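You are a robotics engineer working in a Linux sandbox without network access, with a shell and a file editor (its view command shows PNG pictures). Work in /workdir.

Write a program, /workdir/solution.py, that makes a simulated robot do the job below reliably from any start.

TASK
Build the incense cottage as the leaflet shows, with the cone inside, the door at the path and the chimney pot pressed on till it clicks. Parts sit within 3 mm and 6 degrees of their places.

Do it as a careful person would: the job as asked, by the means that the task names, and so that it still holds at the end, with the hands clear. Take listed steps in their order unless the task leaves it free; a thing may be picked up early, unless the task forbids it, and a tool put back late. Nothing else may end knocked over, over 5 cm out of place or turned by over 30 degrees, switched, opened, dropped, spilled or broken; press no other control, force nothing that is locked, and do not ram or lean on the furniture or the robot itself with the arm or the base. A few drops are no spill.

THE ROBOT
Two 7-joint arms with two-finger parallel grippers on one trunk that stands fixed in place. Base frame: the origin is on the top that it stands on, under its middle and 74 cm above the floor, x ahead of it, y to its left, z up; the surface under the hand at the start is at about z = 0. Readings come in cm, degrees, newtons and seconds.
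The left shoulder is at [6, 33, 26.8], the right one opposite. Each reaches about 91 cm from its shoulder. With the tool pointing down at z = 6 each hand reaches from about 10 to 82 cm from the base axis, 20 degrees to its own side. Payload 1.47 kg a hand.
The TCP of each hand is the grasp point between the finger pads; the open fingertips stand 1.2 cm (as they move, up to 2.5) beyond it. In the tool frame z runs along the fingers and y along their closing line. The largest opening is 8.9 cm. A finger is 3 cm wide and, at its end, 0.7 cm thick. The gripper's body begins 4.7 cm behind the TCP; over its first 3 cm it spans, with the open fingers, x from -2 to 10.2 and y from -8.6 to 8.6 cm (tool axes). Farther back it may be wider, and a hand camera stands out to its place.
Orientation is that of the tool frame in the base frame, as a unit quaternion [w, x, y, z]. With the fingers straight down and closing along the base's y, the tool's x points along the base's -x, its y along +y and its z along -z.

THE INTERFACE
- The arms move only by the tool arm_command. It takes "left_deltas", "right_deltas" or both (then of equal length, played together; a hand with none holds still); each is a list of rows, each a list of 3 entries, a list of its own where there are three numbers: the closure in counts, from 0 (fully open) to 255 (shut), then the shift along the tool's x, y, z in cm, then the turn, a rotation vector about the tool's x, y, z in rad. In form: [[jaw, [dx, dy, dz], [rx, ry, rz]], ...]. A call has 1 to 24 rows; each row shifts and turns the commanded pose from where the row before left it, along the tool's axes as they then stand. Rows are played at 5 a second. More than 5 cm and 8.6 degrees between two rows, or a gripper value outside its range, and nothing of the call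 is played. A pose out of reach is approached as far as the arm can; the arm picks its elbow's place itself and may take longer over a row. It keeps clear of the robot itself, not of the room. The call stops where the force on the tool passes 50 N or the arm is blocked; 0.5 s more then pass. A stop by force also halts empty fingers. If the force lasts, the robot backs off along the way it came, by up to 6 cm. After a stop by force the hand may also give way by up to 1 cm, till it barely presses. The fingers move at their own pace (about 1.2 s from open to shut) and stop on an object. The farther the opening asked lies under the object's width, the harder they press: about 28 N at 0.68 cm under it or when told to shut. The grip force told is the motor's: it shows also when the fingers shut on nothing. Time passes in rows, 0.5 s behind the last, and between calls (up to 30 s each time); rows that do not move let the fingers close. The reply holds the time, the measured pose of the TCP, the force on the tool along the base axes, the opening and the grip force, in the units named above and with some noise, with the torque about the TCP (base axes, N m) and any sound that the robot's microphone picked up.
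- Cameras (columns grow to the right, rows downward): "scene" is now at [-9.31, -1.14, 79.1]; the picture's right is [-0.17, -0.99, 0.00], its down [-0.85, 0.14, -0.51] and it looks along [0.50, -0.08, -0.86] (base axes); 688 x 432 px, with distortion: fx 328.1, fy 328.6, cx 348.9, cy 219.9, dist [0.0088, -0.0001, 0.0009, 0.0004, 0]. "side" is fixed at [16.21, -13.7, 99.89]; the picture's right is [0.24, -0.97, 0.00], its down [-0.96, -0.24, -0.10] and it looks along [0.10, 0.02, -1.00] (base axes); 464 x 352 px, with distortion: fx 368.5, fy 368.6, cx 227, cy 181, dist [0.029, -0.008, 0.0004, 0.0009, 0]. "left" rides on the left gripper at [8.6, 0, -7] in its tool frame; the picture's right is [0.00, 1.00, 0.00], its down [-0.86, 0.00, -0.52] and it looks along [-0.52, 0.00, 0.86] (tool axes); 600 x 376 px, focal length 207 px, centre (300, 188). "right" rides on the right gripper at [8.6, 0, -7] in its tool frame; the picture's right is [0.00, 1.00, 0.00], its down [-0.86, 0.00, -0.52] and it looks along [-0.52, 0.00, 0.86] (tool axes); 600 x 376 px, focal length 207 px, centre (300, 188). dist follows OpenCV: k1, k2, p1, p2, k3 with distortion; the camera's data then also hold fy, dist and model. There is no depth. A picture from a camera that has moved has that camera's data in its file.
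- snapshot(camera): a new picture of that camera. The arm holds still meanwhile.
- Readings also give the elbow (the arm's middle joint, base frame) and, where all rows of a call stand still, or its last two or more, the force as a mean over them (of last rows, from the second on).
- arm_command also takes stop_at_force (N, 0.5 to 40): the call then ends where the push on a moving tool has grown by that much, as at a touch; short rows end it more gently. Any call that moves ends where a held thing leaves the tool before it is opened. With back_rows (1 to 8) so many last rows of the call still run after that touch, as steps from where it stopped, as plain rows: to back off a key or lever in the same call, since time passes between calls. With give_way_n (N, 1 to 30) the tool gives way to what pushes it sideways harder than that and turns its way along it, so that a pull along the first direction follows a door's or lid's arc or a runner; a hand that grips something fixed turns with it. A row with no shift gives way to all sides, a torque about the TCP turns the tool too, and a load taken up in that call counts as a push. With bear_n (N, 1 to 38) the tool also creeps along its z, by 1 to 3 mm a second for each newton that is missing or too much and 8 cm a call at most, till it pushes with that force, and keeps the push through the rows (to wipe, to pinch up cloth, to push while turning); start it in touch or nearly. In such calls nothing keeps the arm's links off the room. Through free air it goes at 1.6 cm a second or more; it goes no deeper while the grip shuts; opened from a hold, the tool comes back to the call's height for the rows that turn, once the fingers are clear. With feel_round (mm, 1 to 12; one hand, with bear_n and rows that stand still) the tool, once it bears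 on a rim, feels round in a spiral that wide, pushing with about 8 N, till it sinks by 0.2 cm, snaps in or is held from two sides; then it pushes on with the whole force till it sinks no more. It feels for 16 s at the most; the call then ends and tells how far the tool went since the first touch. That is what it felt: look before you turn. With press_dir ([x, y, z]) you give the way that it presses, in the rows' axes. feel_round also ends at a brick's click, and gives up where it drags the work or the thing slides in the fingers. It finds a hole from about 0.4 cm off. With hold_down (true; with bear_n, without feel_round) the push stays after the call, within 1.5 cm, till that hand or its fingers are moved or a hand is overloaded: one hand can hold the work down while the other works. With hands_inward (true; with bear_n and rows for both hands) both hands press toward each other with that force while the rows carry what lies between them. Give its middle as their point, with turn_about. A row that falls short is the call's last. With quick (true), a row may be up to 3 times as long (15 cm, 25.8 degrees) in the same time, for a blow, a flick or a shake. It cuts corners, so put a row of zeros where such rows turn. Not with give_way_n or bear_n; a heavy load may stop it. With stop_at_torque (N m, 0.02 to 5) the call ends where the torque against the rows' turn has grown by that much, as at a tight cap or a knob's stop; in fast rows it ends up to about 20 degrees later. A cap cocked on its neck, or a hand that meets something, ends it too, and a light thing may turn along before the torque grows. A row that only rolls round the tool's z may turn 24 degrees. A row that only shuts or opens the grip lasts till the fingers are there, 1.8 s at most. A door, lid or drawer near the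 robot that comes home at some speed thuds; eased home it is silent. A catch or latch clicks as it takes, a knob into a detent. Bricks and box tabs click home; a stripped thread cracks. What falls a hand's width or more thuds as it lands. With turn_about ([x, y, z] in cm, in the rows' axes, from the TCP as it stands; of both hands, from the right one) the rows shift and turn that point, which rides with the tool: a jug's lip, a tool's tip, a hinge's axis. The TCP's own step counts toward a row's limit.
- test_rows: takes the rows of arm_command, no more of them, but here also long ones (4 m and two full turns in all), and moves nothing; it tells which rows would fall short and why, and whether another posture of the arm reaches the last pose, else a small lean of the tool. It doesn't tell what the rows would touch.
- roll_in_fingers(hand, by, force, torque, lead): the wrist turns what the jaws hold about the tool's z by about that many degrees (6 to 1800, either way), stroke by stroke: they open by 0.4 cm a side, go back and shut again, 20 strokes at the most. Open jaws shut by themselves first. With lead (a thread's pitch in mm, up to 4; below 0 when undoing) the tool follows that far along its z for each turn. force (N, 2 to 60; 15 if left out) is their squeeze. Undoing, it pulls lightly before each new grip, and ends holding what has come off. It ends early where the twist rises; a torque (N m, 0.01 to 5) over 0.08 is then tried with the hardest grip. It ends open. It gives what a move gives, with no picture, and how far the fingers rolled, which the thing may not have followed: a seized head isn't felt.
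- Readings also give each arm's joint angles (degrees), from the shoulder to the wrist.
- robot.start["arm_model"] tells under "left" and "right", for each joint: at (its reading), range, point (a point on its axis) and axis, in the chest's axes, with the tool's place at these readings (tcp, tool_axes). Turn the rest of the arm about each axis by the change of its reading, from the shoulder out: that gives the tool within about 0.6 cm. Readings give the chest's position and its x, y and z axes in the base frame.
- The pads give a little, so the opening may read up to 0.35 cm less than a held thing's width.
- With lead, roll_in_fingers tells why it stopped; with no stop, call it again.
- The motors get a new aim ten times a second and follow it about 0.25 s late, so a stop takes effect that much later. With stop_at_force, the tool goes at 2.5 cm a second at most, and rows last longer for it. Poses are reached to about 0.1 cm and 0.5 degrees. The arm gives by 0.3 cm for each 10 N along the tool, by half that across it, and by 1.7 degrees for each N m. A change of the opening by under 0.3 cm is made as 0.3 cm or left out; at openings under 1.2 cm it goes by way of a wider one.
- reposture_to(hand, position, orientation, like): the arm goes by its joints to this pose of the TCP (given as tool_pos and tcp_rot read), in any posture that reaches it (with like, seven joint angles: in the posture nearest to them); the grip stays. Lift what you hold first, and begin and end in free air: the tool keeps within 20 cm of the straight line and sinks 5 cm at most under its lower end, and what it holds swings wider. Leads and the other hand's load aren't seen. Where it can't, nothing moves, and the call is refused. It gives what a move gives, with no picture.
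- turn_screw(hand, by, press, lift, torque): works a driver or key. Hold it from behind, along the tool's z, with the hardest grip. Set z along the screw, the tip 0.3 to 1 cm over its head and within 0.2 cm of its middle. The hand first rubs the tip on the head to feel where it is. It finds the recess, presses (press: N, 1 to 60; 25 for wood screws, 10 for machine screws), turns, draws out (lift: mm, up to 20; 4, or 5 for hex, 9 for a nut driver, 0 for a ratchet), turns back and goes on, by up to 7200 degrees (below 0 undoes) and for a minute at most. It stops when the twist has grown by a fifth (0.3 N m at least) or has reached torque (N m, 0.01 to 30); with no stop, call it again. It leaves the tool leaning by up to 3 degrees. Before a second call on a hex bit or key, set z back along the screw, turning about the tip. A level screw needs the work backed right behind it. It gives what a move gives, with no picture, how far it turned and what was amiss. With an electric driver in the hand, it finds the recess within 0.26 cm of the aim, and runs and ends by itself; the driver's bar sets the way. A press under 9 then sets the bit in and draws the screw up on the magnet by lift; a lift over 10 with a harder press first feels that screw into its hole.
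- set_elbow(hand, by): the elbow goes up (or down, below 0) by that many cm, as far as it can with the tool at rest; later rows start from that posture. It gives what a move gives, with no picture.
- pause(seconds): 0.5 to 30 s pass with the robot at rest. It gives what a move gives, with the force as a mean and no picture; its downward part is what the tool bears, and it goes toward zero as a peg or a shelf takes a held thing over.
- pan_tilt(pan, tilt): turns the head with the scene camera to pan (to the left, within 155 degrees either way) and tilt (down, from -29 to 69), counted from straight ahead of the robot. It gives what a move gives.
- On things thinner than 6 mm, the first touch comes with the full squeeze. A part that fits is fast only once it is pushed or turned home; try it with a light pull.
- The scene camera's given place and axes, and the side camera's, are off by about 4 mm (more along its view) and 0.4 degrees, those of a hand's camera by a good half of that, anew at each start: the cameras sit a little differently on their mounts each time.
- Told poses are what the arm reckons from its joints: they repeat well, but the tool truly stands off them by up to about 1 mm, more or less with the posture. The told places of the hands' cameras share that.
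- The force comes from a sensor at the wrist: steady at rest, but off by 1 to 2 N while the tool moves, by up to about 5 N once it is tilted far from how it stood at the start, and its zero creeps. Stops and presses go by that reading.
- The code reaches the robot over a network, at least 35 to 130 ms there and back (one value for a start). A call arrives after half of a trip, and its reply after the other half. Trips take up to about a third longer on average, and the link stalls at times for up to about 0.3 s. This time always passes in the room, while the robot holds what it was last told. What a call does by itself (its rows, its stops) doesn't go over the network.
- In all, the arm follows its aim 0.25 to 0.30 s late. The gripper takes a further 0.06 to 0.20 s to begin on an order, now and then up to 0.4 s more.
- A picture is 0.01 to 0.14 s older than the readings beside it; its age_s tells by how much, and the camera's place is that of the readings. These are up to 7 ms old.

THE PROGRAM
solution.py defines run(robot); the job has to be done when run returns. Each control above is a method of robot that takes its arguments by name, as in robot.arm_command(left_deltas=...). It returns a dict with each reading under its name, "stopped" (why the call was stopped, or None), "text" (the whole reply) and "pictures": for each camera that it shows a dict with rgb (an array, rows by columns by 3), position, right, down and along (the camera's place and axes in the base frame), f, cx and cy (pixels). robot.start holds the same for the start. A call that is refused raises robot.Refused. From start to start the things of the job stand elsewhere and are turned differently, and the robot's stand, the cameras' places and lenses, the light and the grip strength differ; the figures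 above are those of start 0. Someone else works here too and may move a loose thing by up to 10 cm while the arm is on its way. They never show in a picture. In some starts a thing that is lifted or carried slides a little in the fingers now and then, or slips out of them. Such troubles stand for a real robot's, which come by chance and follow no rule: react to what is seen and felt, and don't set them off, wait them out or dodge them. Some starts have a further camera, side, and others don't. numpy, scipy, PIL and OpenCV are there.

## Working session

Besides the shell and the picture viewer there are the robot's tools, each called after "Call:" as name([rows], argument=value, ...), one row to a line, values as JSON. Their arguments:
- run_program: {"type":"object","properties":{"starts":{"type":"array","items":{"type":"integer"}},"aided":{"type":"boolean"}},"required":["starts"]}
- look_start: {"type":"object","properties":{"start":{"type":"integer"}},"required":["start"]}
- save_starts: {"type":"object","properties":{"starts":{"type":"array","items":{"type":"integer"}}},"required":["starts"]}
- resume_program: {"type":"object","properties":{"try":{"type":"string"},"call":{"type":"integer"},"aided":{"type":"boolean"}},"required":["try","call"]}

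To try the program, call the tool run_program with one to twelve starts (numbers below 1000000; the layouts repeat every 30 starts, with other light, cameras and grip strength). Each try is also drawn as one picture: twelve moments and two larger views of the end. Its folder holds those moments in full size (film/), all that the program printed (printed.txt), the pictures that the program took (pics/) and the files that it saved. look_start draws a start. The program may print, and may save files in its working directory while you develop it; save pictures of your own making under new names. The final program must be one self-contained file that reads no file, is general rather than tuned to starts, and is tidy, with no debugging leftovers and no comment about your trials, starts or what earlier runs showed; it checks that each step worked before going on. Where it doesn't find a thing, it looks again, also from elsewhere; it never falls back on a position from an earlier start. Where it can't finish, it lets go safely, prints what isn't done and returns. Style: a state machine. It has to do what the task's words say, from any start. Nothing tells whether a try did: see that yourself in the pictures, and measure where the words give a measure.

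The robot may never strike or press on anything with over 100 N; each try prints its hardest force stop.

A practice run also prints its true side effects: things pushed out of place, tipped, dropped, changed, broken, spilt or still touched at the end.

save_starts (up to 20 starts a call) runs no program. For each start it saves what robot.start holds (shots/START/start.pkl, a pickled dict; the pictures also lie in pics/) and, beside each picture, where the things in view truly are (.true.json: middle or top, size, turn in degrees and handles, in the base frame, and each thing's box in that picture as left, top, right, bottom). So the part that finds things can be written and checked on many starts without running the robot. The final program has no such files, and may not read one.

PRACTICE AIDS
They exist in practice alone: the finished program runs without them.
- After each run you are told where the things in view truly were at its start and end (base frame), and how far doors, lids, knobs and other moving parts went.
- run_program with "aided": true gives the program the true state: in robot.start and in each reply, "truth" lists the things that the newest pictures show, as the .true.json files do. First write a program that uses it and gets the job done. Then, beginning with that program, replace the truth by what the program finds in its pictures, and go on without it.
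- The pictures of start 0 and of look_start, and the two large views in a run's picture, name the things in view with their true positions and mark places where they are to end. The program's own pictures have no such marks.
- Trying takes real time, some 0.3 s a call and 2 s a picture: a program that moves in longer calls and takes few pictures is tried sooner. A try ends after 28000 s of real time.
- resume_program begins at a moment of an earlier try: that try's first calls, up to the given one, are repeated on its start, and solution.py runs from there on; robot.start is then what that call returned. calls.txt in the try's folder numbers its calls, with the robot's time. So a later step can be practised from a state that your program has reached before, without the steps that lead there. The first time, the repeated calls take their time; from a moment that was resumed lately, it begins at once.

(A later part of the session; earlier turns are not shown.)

View /workdir/view/a.png

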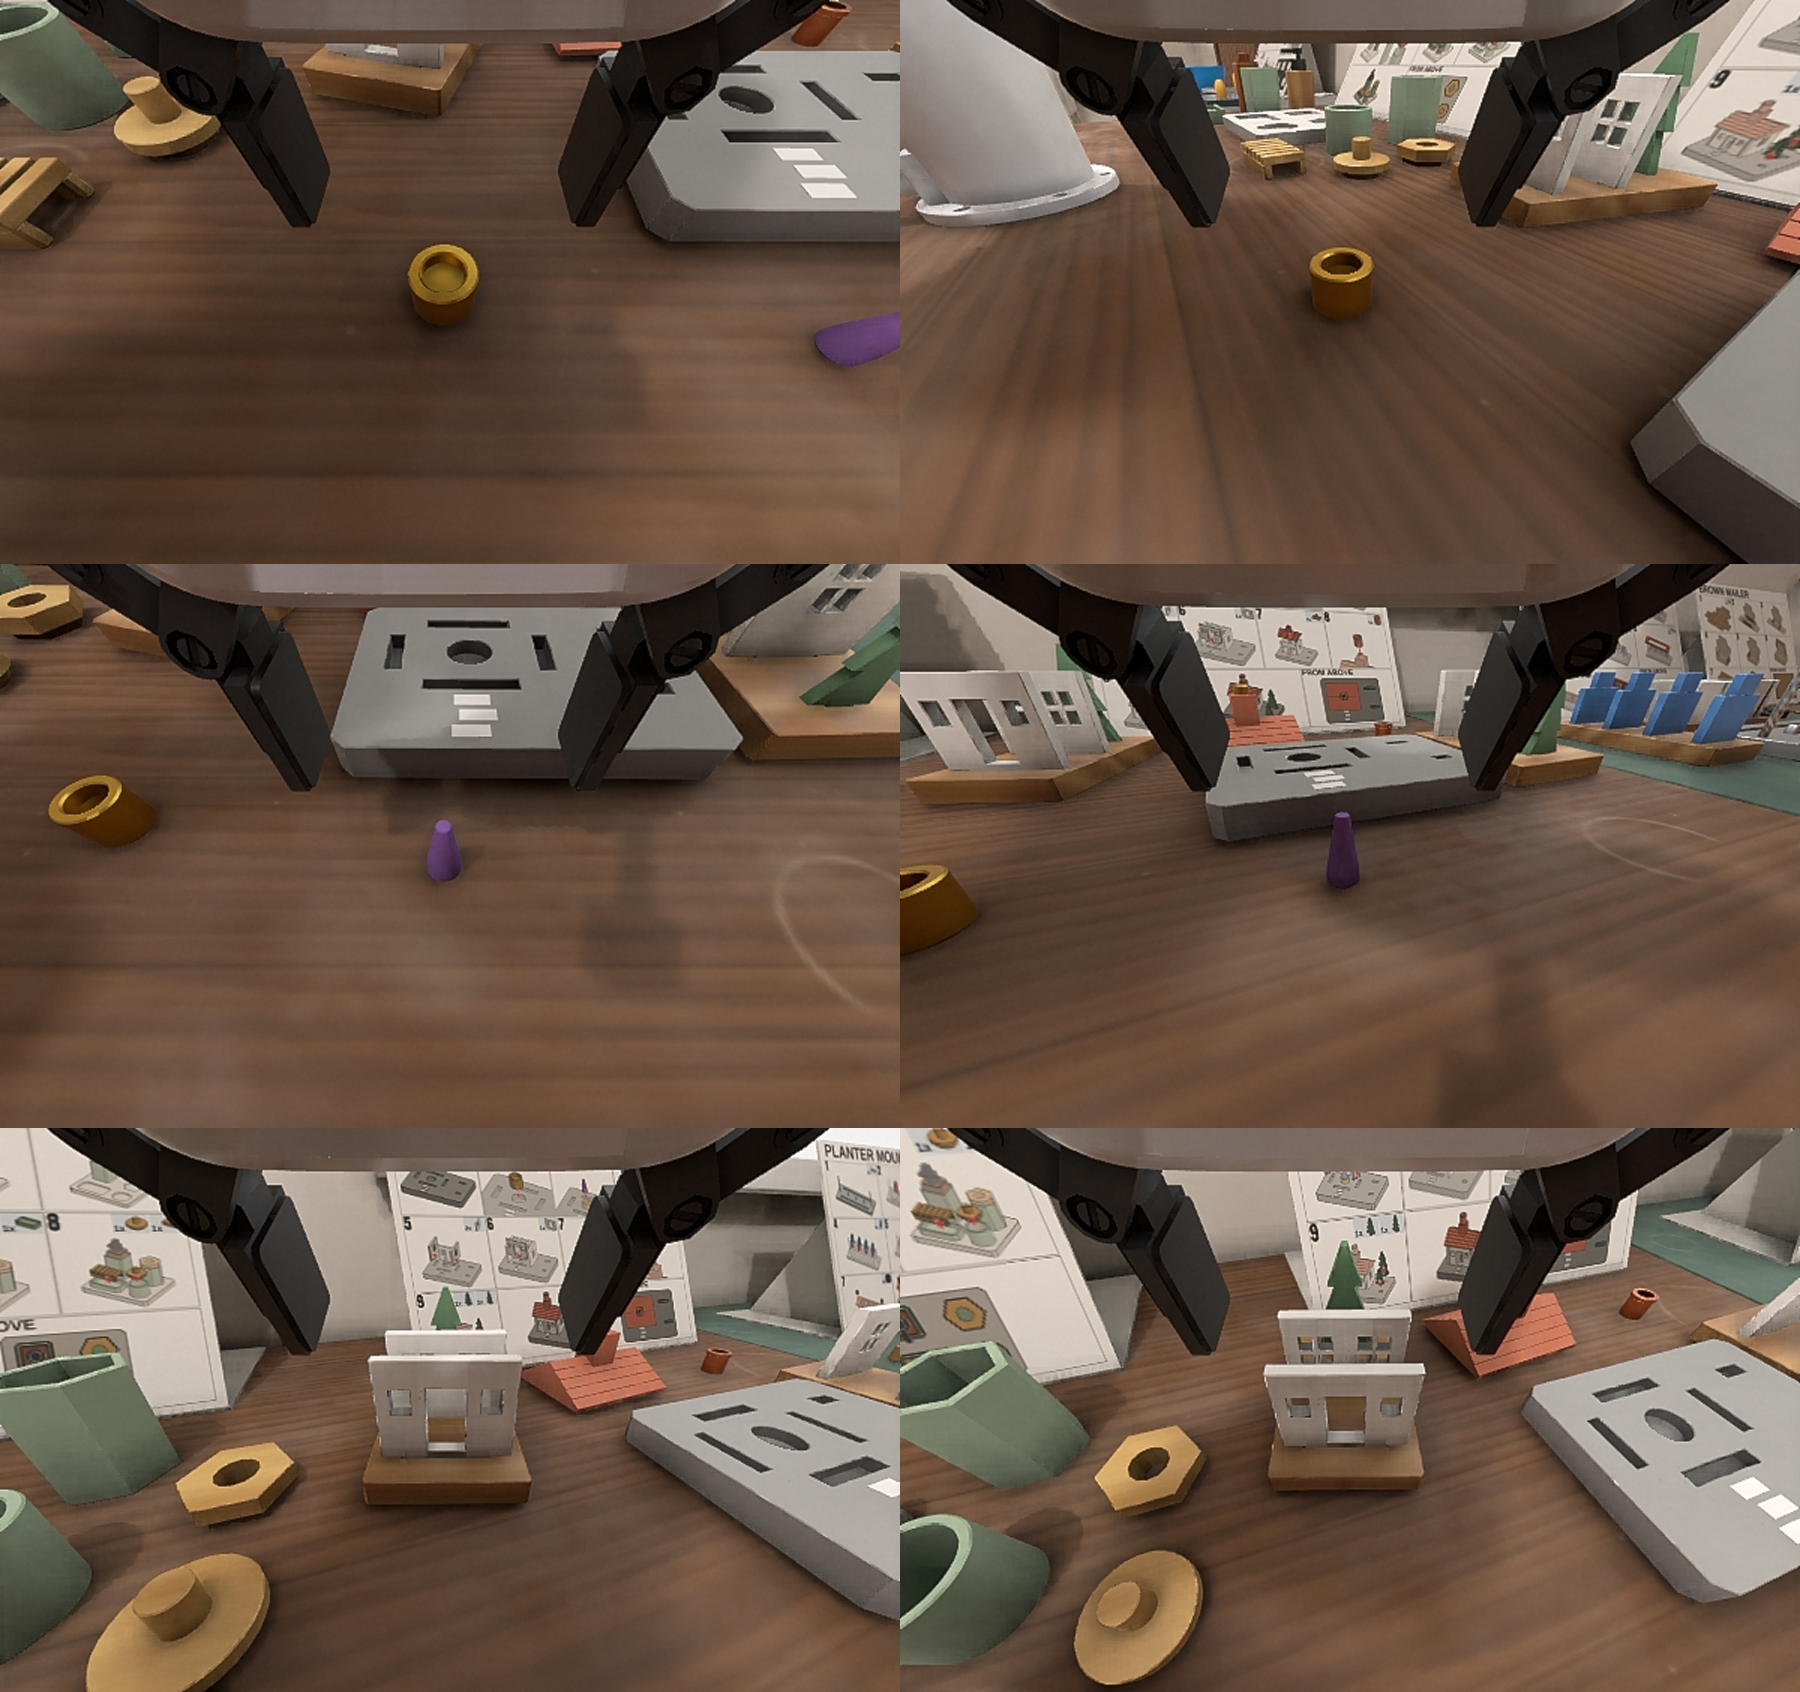

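View /workdir/view/b.png

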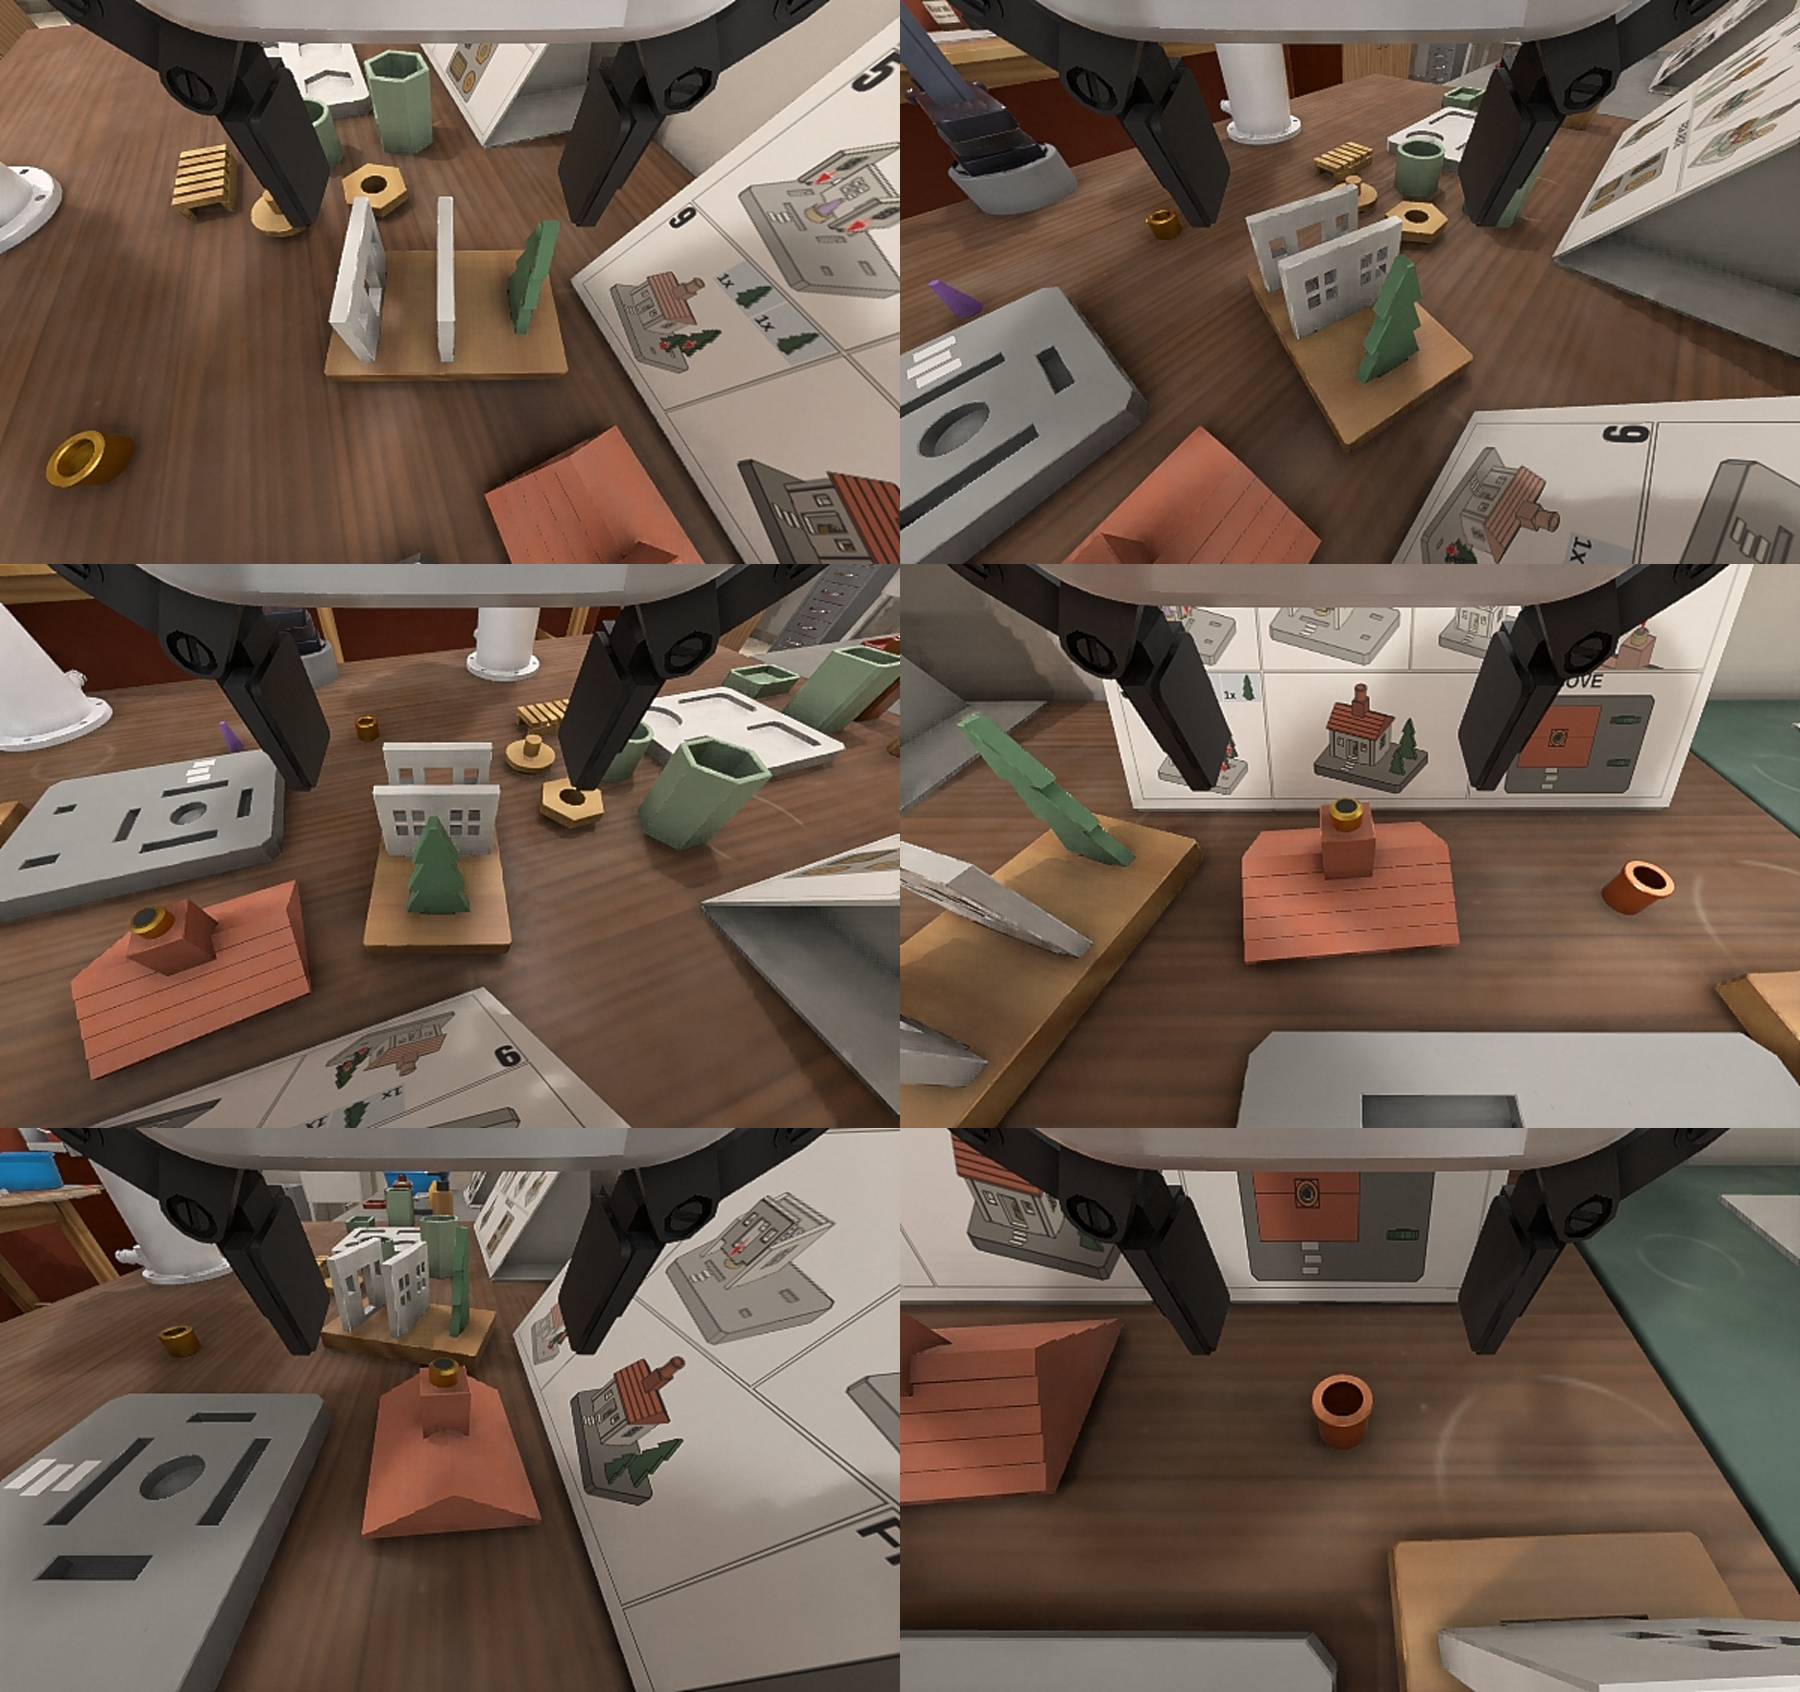

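View /workdir/view/c.png

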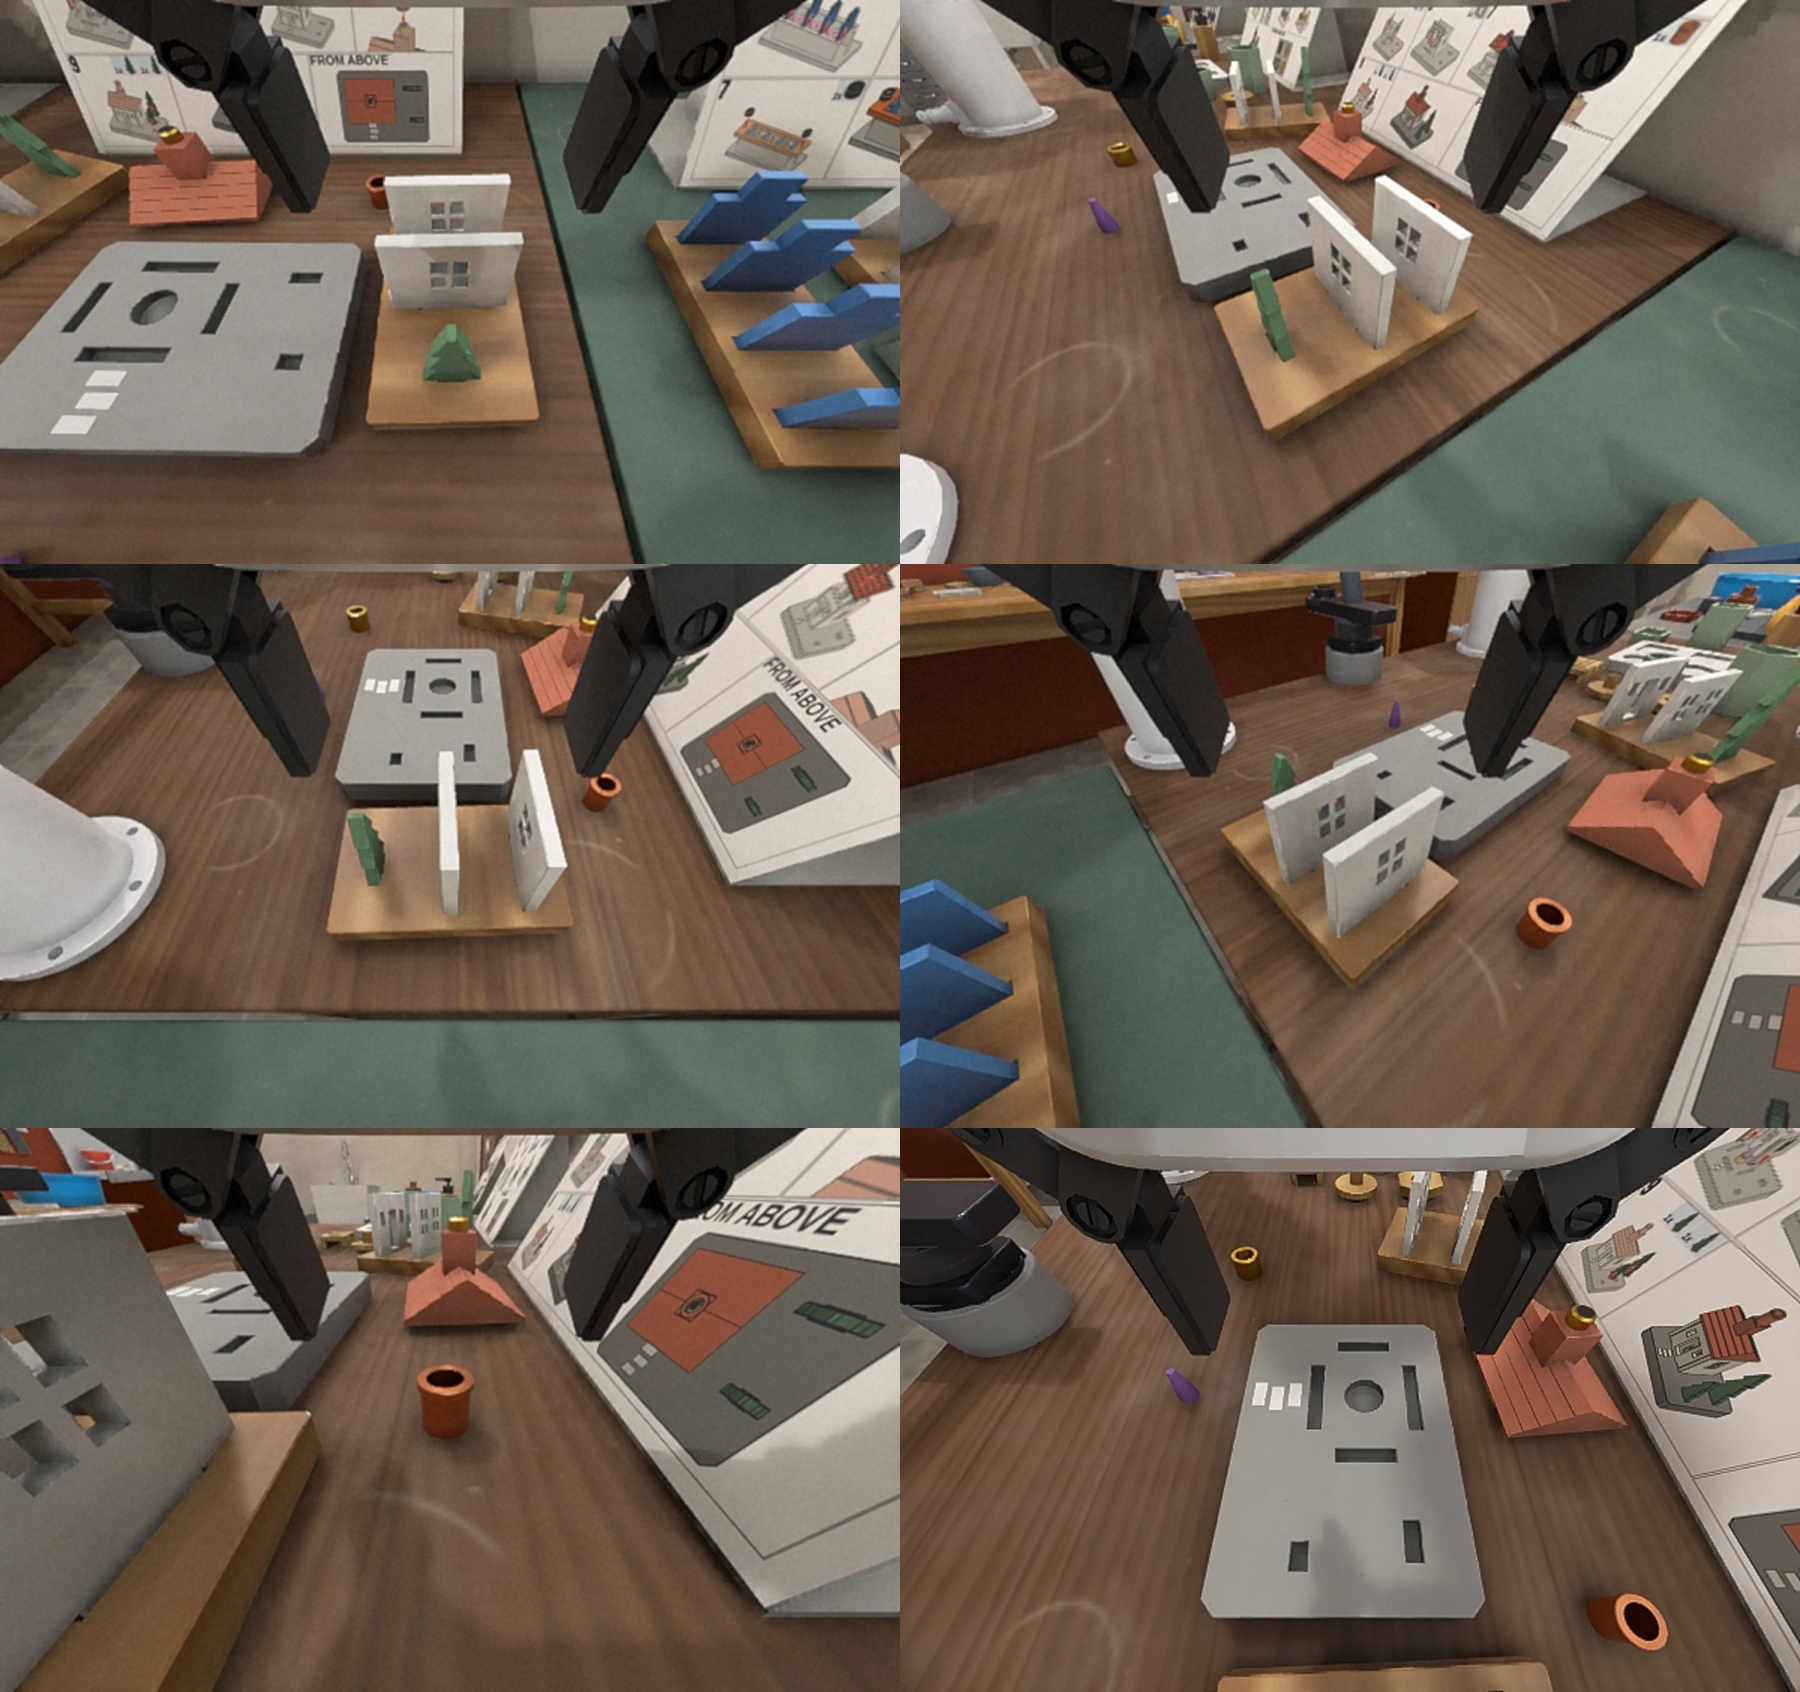

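View /workdir/view/d.png

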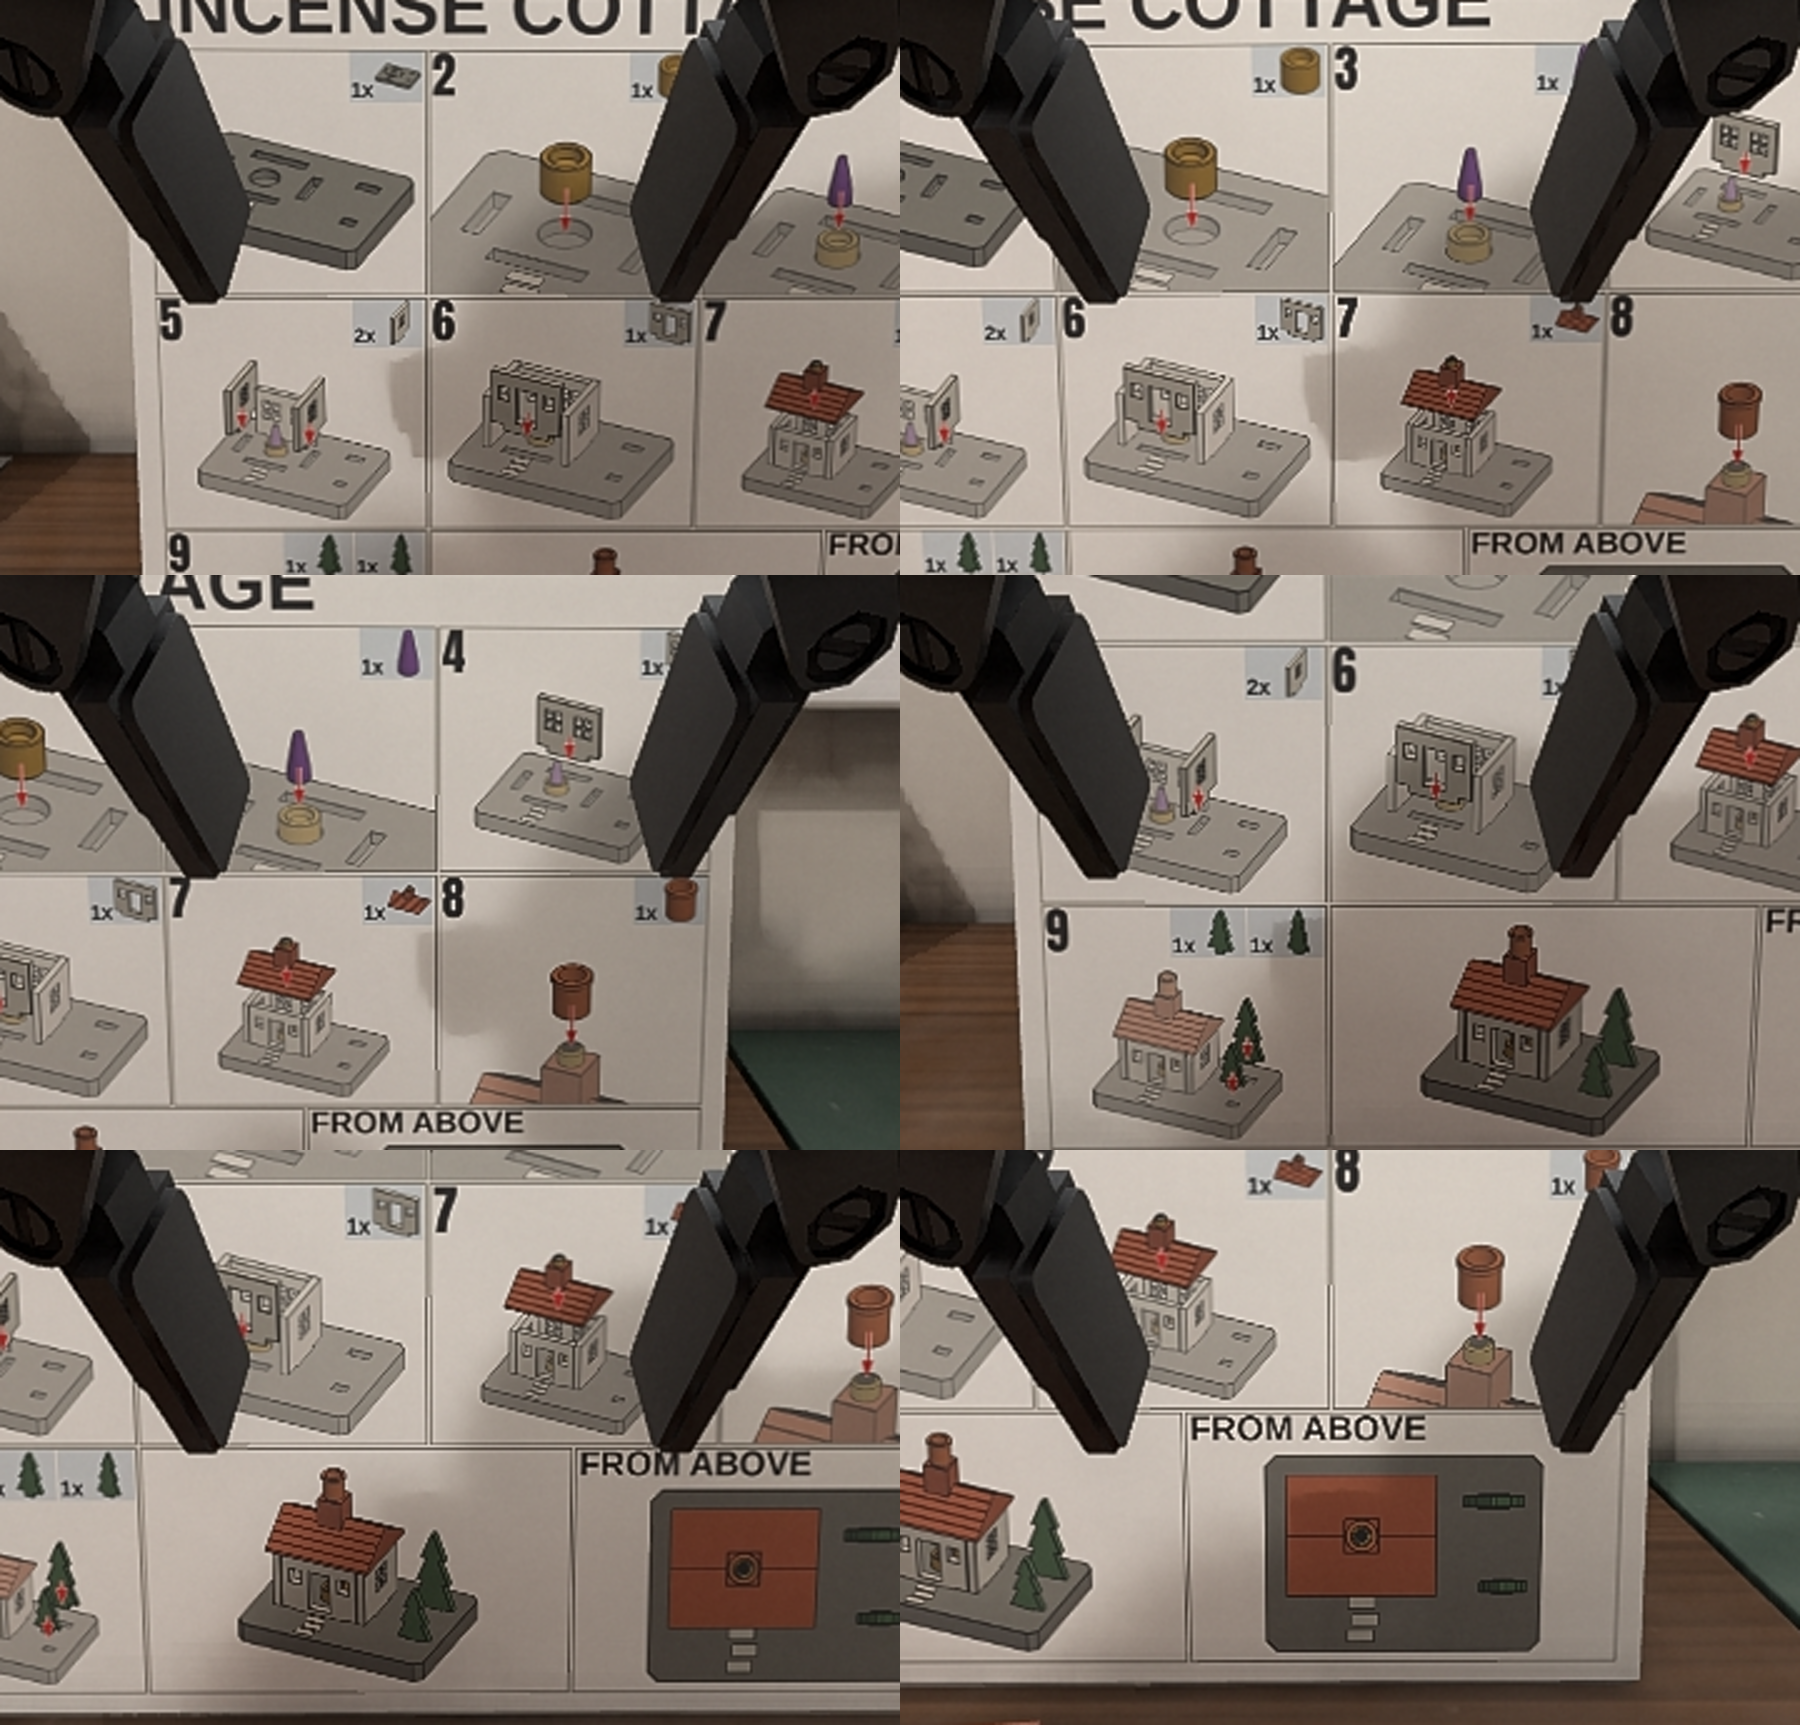

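```bash
cd /workdir && cat > dev/rect.py <<'E'
import pickle,cv2,numpy as np,sys
def proj(d,P):
    Q=P-d['position']; z=Q@d['along']
    return np.stack([d['f']*(Q@d['right'])/z+d['cx'],d['f']*(Q@d['down'])/z+d['cy']],-1)
def rect(d,o,u,v,w,h,ppc):
    a=(np.arange(int(w*ppc))+.5)/ppc-w/2; b=(np.arange(int(h*ppc))+.5)/ppc-h/2
    P=np.array(o)+a[None,:,None]*np.array(u)+b[:,None,None]*np.array(v)
    uv=proj(d,P).astype(np.float32)-0.5
    im=cv2.remap(d['rgb'][...,::-1].copy(),uv[...,0],uv[...,1],cv2.INTER_CUBIC)
    for k in range(-int(w/2),int(w/2)+1):
        x=int((k+w/2)*ppc); cv2.line(im,(x,0),(x,8),(0,0,255)); cv2.putText(im,str(k),(x-6,20),0,.4,(0,0,255))
        for j in range(-int(h/2),int(h/2)+1): cv2.circle(im,(x,int((j+h/2)*ppc)),1,(0,0,255),-1)
    for k in range(-int(h/2),int(h/2)+1):
        y=int((k+h/2)*ppc); cv2.putText(im,str(-k),(2,y+4),0,.4,(0,0,255))
    return im
if __name__=='__main__':
    sh=pickle.load(open('runs/006_start0/shots.pkl','rb'))
    cv2.imwrite('view/a.png',rect(sh[4],[32.2,-13.9,2.4],[0,-1,0],[-1,0,0],24,18,50))
E
python3 dev/rect.py
```

```text
(no output)
```

View /workdir/view/a.png

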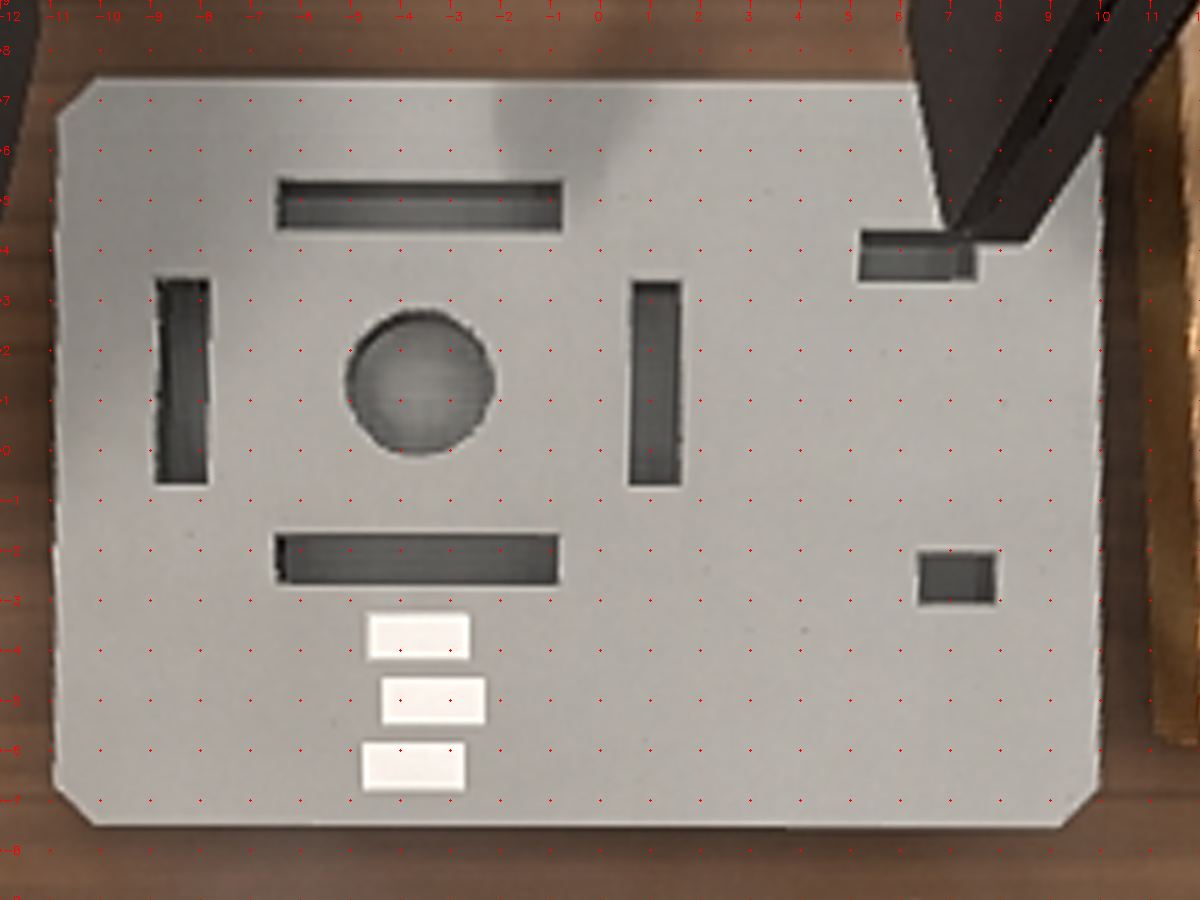

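```bash
cd /workdir && python3 - <<'E'
import pickle,numpy as np
from scipy.spatial.transform import Rotation as Rot
for s in range(0,30):
    st=pickle.load(open(f'shots/{s}/start.pkl','rb'))
    o=[]
    for h in('left','right'):
        p=st['pictures'][h]; q=st[h+'_tcp_rot']; R=Rot.from_quat([*q[1:],q[0]]).as_matrix()
        o.append('%s %s f%.1f %s %s'%(np.round(R.T@(p['position']-st[h+'_tool_pos']),2),np.round(R.T@p['along'],3),p['f'],p['rgb'].shape[:2],p.get('dist','')))
    if s<12: print(s,*o,st['chest position'])
E
mkdir -p src && cat > src/a_geom.py <<'E'
import itertools

import cv2
import numpy as np
from scipy.spatial import ConvexHull
from scipy.spatial.transform import Rotation

# ------------------------------------------------------------------ geometry
# Lengths are in cm, angles in degrees; a pose is a 4 x 4 matrix.

X, Y, Z = np.eye(3)


def pose(place=(0, 0, 0), turn=None):
    out = np.eye(4)
    out[:3, 3] = place
    if turn is not None:
        out[:3, :3] = turn
    return out


def rot(axis, degrees):
    return Rotation.from_rotvec(np.asarray(axis, float) * np.radians(degrees)).as_matrix()


def flat(x, y, z, yaw):
    return pose((x, y, z), rot(Z, yaw))


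def shifted(at, by):
    return pose(at[:3, 3] + by, at[:3, :3])


def inverse(at):
    return pose(-at[:3, :3].T @ at[:3, 3], at[:3, :3].T)


def carry(at, points):
    return np.asarray(points, float) @ at[:3, :3].T + at[:3, 3]


def rotvec(turn):
    return Rotation.from_matrix(turn).as_rotvec()


def twist(six):
    """The pose of a shift (cm) and a rotation vector (rad)."""
    return pose(six[:3], Rotation.from_rotvec(six[3:]).as_matrix())


def yaw_of(at):
    return np.degrees(np.arctan2(at[1, 0], at[0, 0]))


def wrap(angle, period=360.0):
    return (angle + period / 2) % period - period / 2


def norm(v, axis=-1):
    return np.linalg.norm(v, axis=axis)


def unit(v):
    v = np.asarray(v, float)
    return v / np.maximum(norm(v), 1e-9)[..., None]


def between(a, b):
    """The angle between two directions."""
    return np.degrees(np.arccos(np.clip(unit(a) @ unit(b), -1, 1)))


def apart(a, b):
    """Distance and angle between two poses."""
    return norm(a[:3, 3] - b[:3, 3]), np.degrees(norm(rotvec(a[:3, :3].T @ b[:3, :3])))


class Solid:
    """A convex body: its corners, its bounding planes and its edges."""

    def __init__(self, corners):
        self.corners = np.array(corners, float)
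        hull = ConvexHull(self.corners)
        self.planes = np.unique(hull.equations.round(5) + 0.0, axis=0)
        self.facets = self.corners[hull.simplices], hull.equations[:, :3]
        self.edges = []
        for i, (facet, others) in enumerate(zip(hull.simplices, hull.neighbors)):
            for k, j in enumerate(others):
                n1, n2 = hull.equations[[i, j], :3]
                if i < j and n1 @ n2 < 0.9999:
                    self.edges.append((*self.corners[np.delete(facet, k)], n1, n2))

    def depth(self, points):
        """Signed distance of the points from the surface (never too large), negative inside."""
        return (points @ self.planes[:, :3].T + self.planes[:, 3]).max(axis=-1)

    def hides(self, eye, points, slack=0.03):
        """Whether the solid stands between the eye and each point."""
        start = self.planes[:, :3] @ eye + self.planes[:, 3] + slack
        rate = (points - eye) @ self.planes[:, :3].T
        cut = -start / np.where(np.abs(rate) < 1e-9, 1e-9, rate)
        enter = np.where(rate < -1e-9, cut, 0).max(axis=1)
        leave = np.where(rate >= -1e-9, cut, 1).min(axis=1)
        return np.maximum(enter, 0) < np.minimum(leave, 1)


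def box(x0, x1, y0, y1, z0, z1):
    return Solid(list(itertools.product((x0, x1), (y0, y1), (z0, z1))))


def plate(outline, thickness):
    """A convex outline in x and z, thick along y."""
    return Solid([(x, y, z) for x, z in outline for y in (-thickness / 2, thickness / 2)])


def circle(radius, z, x=0.0, y=0.0, sides=24):
    angles = np.arange(sides) * 2 * np.pi / sides
    return [(x + radius * np.cos(a), y + radius * np.sin(a), z) for a in angles]


def turned(*profile):
    """A round body from (radius, z) pairs."""
    return Solid([p for radius, z in profile for p in circle(radius, z)])


def oblong(x, y, length, width, z):
    return [(x + a * length / 2, y + b * width / 2, z) for a, b in ((-1, -1), (1, -1), (1, 1), (-1, 1))]


class Shape:
    """A thing's model: convex solids, and marks (outlines drawn on a face, with that face's normal).

    It is kept as points along its edges, for fitting, and points on its faces, for finding.
    """

    def __init__(self, colour, solids, marks=(), step=0.25):
        self.colour, self.solids = colour, solids
        self.corners = np.vstack([s.corners for s in solids])
        self.middle = (self.corners.min(axis=0) + self.corners.max(axis=0)) / 2
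        self.radius = norm(self.corners - self.middle).max()
        lines = [edge for solid in solids for edge in solid.edges]
        for outline, normal in marks:
            ring = np.array(outline, float)
            lines += [(a, b, normal, normal) for a, b in zip(ring, np.roll(ring, -1, axis=0))]
        rows = []
        for a, b, n1, n2 in lines:
            count = max(1, round(norm(b - a) / step))
            rows += [(a + (b - a) * (k + 0.5) / count, unit(b - a), n1, n2) for k in range(count)]
        point, along, n1, n2 = np.array(rows).transpose(1, 0, 2)
        side = unit(n1 - n2) * 0.02
        bare = (self.depth(point + 0.01 * n1 - side) > 0) & (self.depth(point + 0.01 * n2 + side) > 0)
        bare &= (self.depth(point + 0.01 * n1 + side) > 0) & (self.depth(point + 0.01 * n2 - side) > 0)
        self.point, self.along, self.n1, self.n2 = point[bare], along[bare], n1[bare], n2[bare]
        bend = (self.n1 * self.n2).sum(axis=1)
        self.is_mark = bend > 0.99995
        self.is_sharp = (bend < 0.85) | self.is_mark

    def depth(self, points):
        return np.min([s.depth(points) for s in self.solids], axis=0)

    def hides(self, at, eye, points):
        back = inverse(at)
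        eye, points = carry(back, eye), carry(back, points)
        return np.any([s.hides(eye, points) for s in self.solids], axis=0)
E
```

```text
0 [ 8.6   0.12 -7.12] [-0.517 -0.001  0.856] f206.9 (376, 600)  [ 8.55  0.03 -6.9 ] [-0.516  0.001  0.856] f206.9 (376, 600)  [0.0, 0.02, 26.8]
1 [ 8.59  0.1  -7.1 ] [-0.517 -0.001  0.856] f206.9 (376, 600)  [ 8.51  0.03 -6.9 ] [-0.518 -0.001  0.856] f206.9 (376, 600)  [-0.01, -0.0, 26.8]
2 [ 8.59  0.12 -7.15] [-0.517  0.     0.856] f206.9 (376, 600)  [ 8.52  0.01 -6.9 ] [-0.517  0.001  0.856] f206.9 (376, 600)  [-0.01, -0.01, 26.81]
3 [ 8.6   0.08 -7.14] [-0.517  0.001  0.856] f206.9 (376, 600)  [ 8.56  0.01 -6.91] [-0.518  0.001  0.855] f206.9 (376, 600)  [0.0, 0.0, 26.79]
4 [ 8.62  0.09 -7.13] [-0.518  0.     0.856] f206.9 (376, 600)  [ 8.53  0.01 -6.9 ] [-0.516  0.001  0.857] f206.9 (376, 600)  [-0.01, -0.01, 26.79]
5 [ 8.6   0.07 -7.11] [-0.517 -0.001  0.856] f206.9 (376, 600)  [ 8.54  0.   -6.89] [-0.517 -0.001  0.856] f206.9 (376, 600)  [-0.01, -0.01, 26.8]
6 [ 8.6   0.07 -7.13] [-0.518  0.001  0.855] f206.9 (376, 600)  [ 8.54  0.   -6.88] [-0.518  0.001  0.855] f206.9 (376, 600)  [-0.01, -0.0, 26.81]
7 [ 8.58  0.1  -7.13] [-0.518  0.002  0.855] f206.9 (376, 600)  [ 8.55 -0.01 -6.85] [-0.519  0.     0.855] f206.9 (376, 600)  [0.0, 0.01, 26.8]
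8 [ 8.61  0.1  -7.12] [-0.516 -0.     0.856] f206.9 (376, 600)  [ 8.55  0.01 -6.9 ] [-0.517 -0.001  0.856] f206.9 (376, 600)  [-0.0, 0.0, 26.78]
9 [ 8.6   0.07 -7.12] [-0.518 -0.001  0.856] f206.9 (376, 600)  [ 8.54  0.   -6.87] [-0.518 -0.001  0.855] f206.9 (376, 600)  [-0.0, 0.02, 26.8]
10 [ 8.59  0.08 -7.09] [-0.518 -0.     0.856] f206.9 (376, 600)  [ 8.55 -0.01 -6.89] [-0.518  0.     0.856] f206.9 (376, 600)  [0.01, 0.0, 26.8]
11 [ 8.62  0.07 -7.09] [-0.517  0.001  0.856] f206.9 (376, 600)  [ 8.54 -0.   -6.88] [-0.517  0.001  0.856] f206.9 (376, 600)  [0.01, -0.0, 26.81]
```

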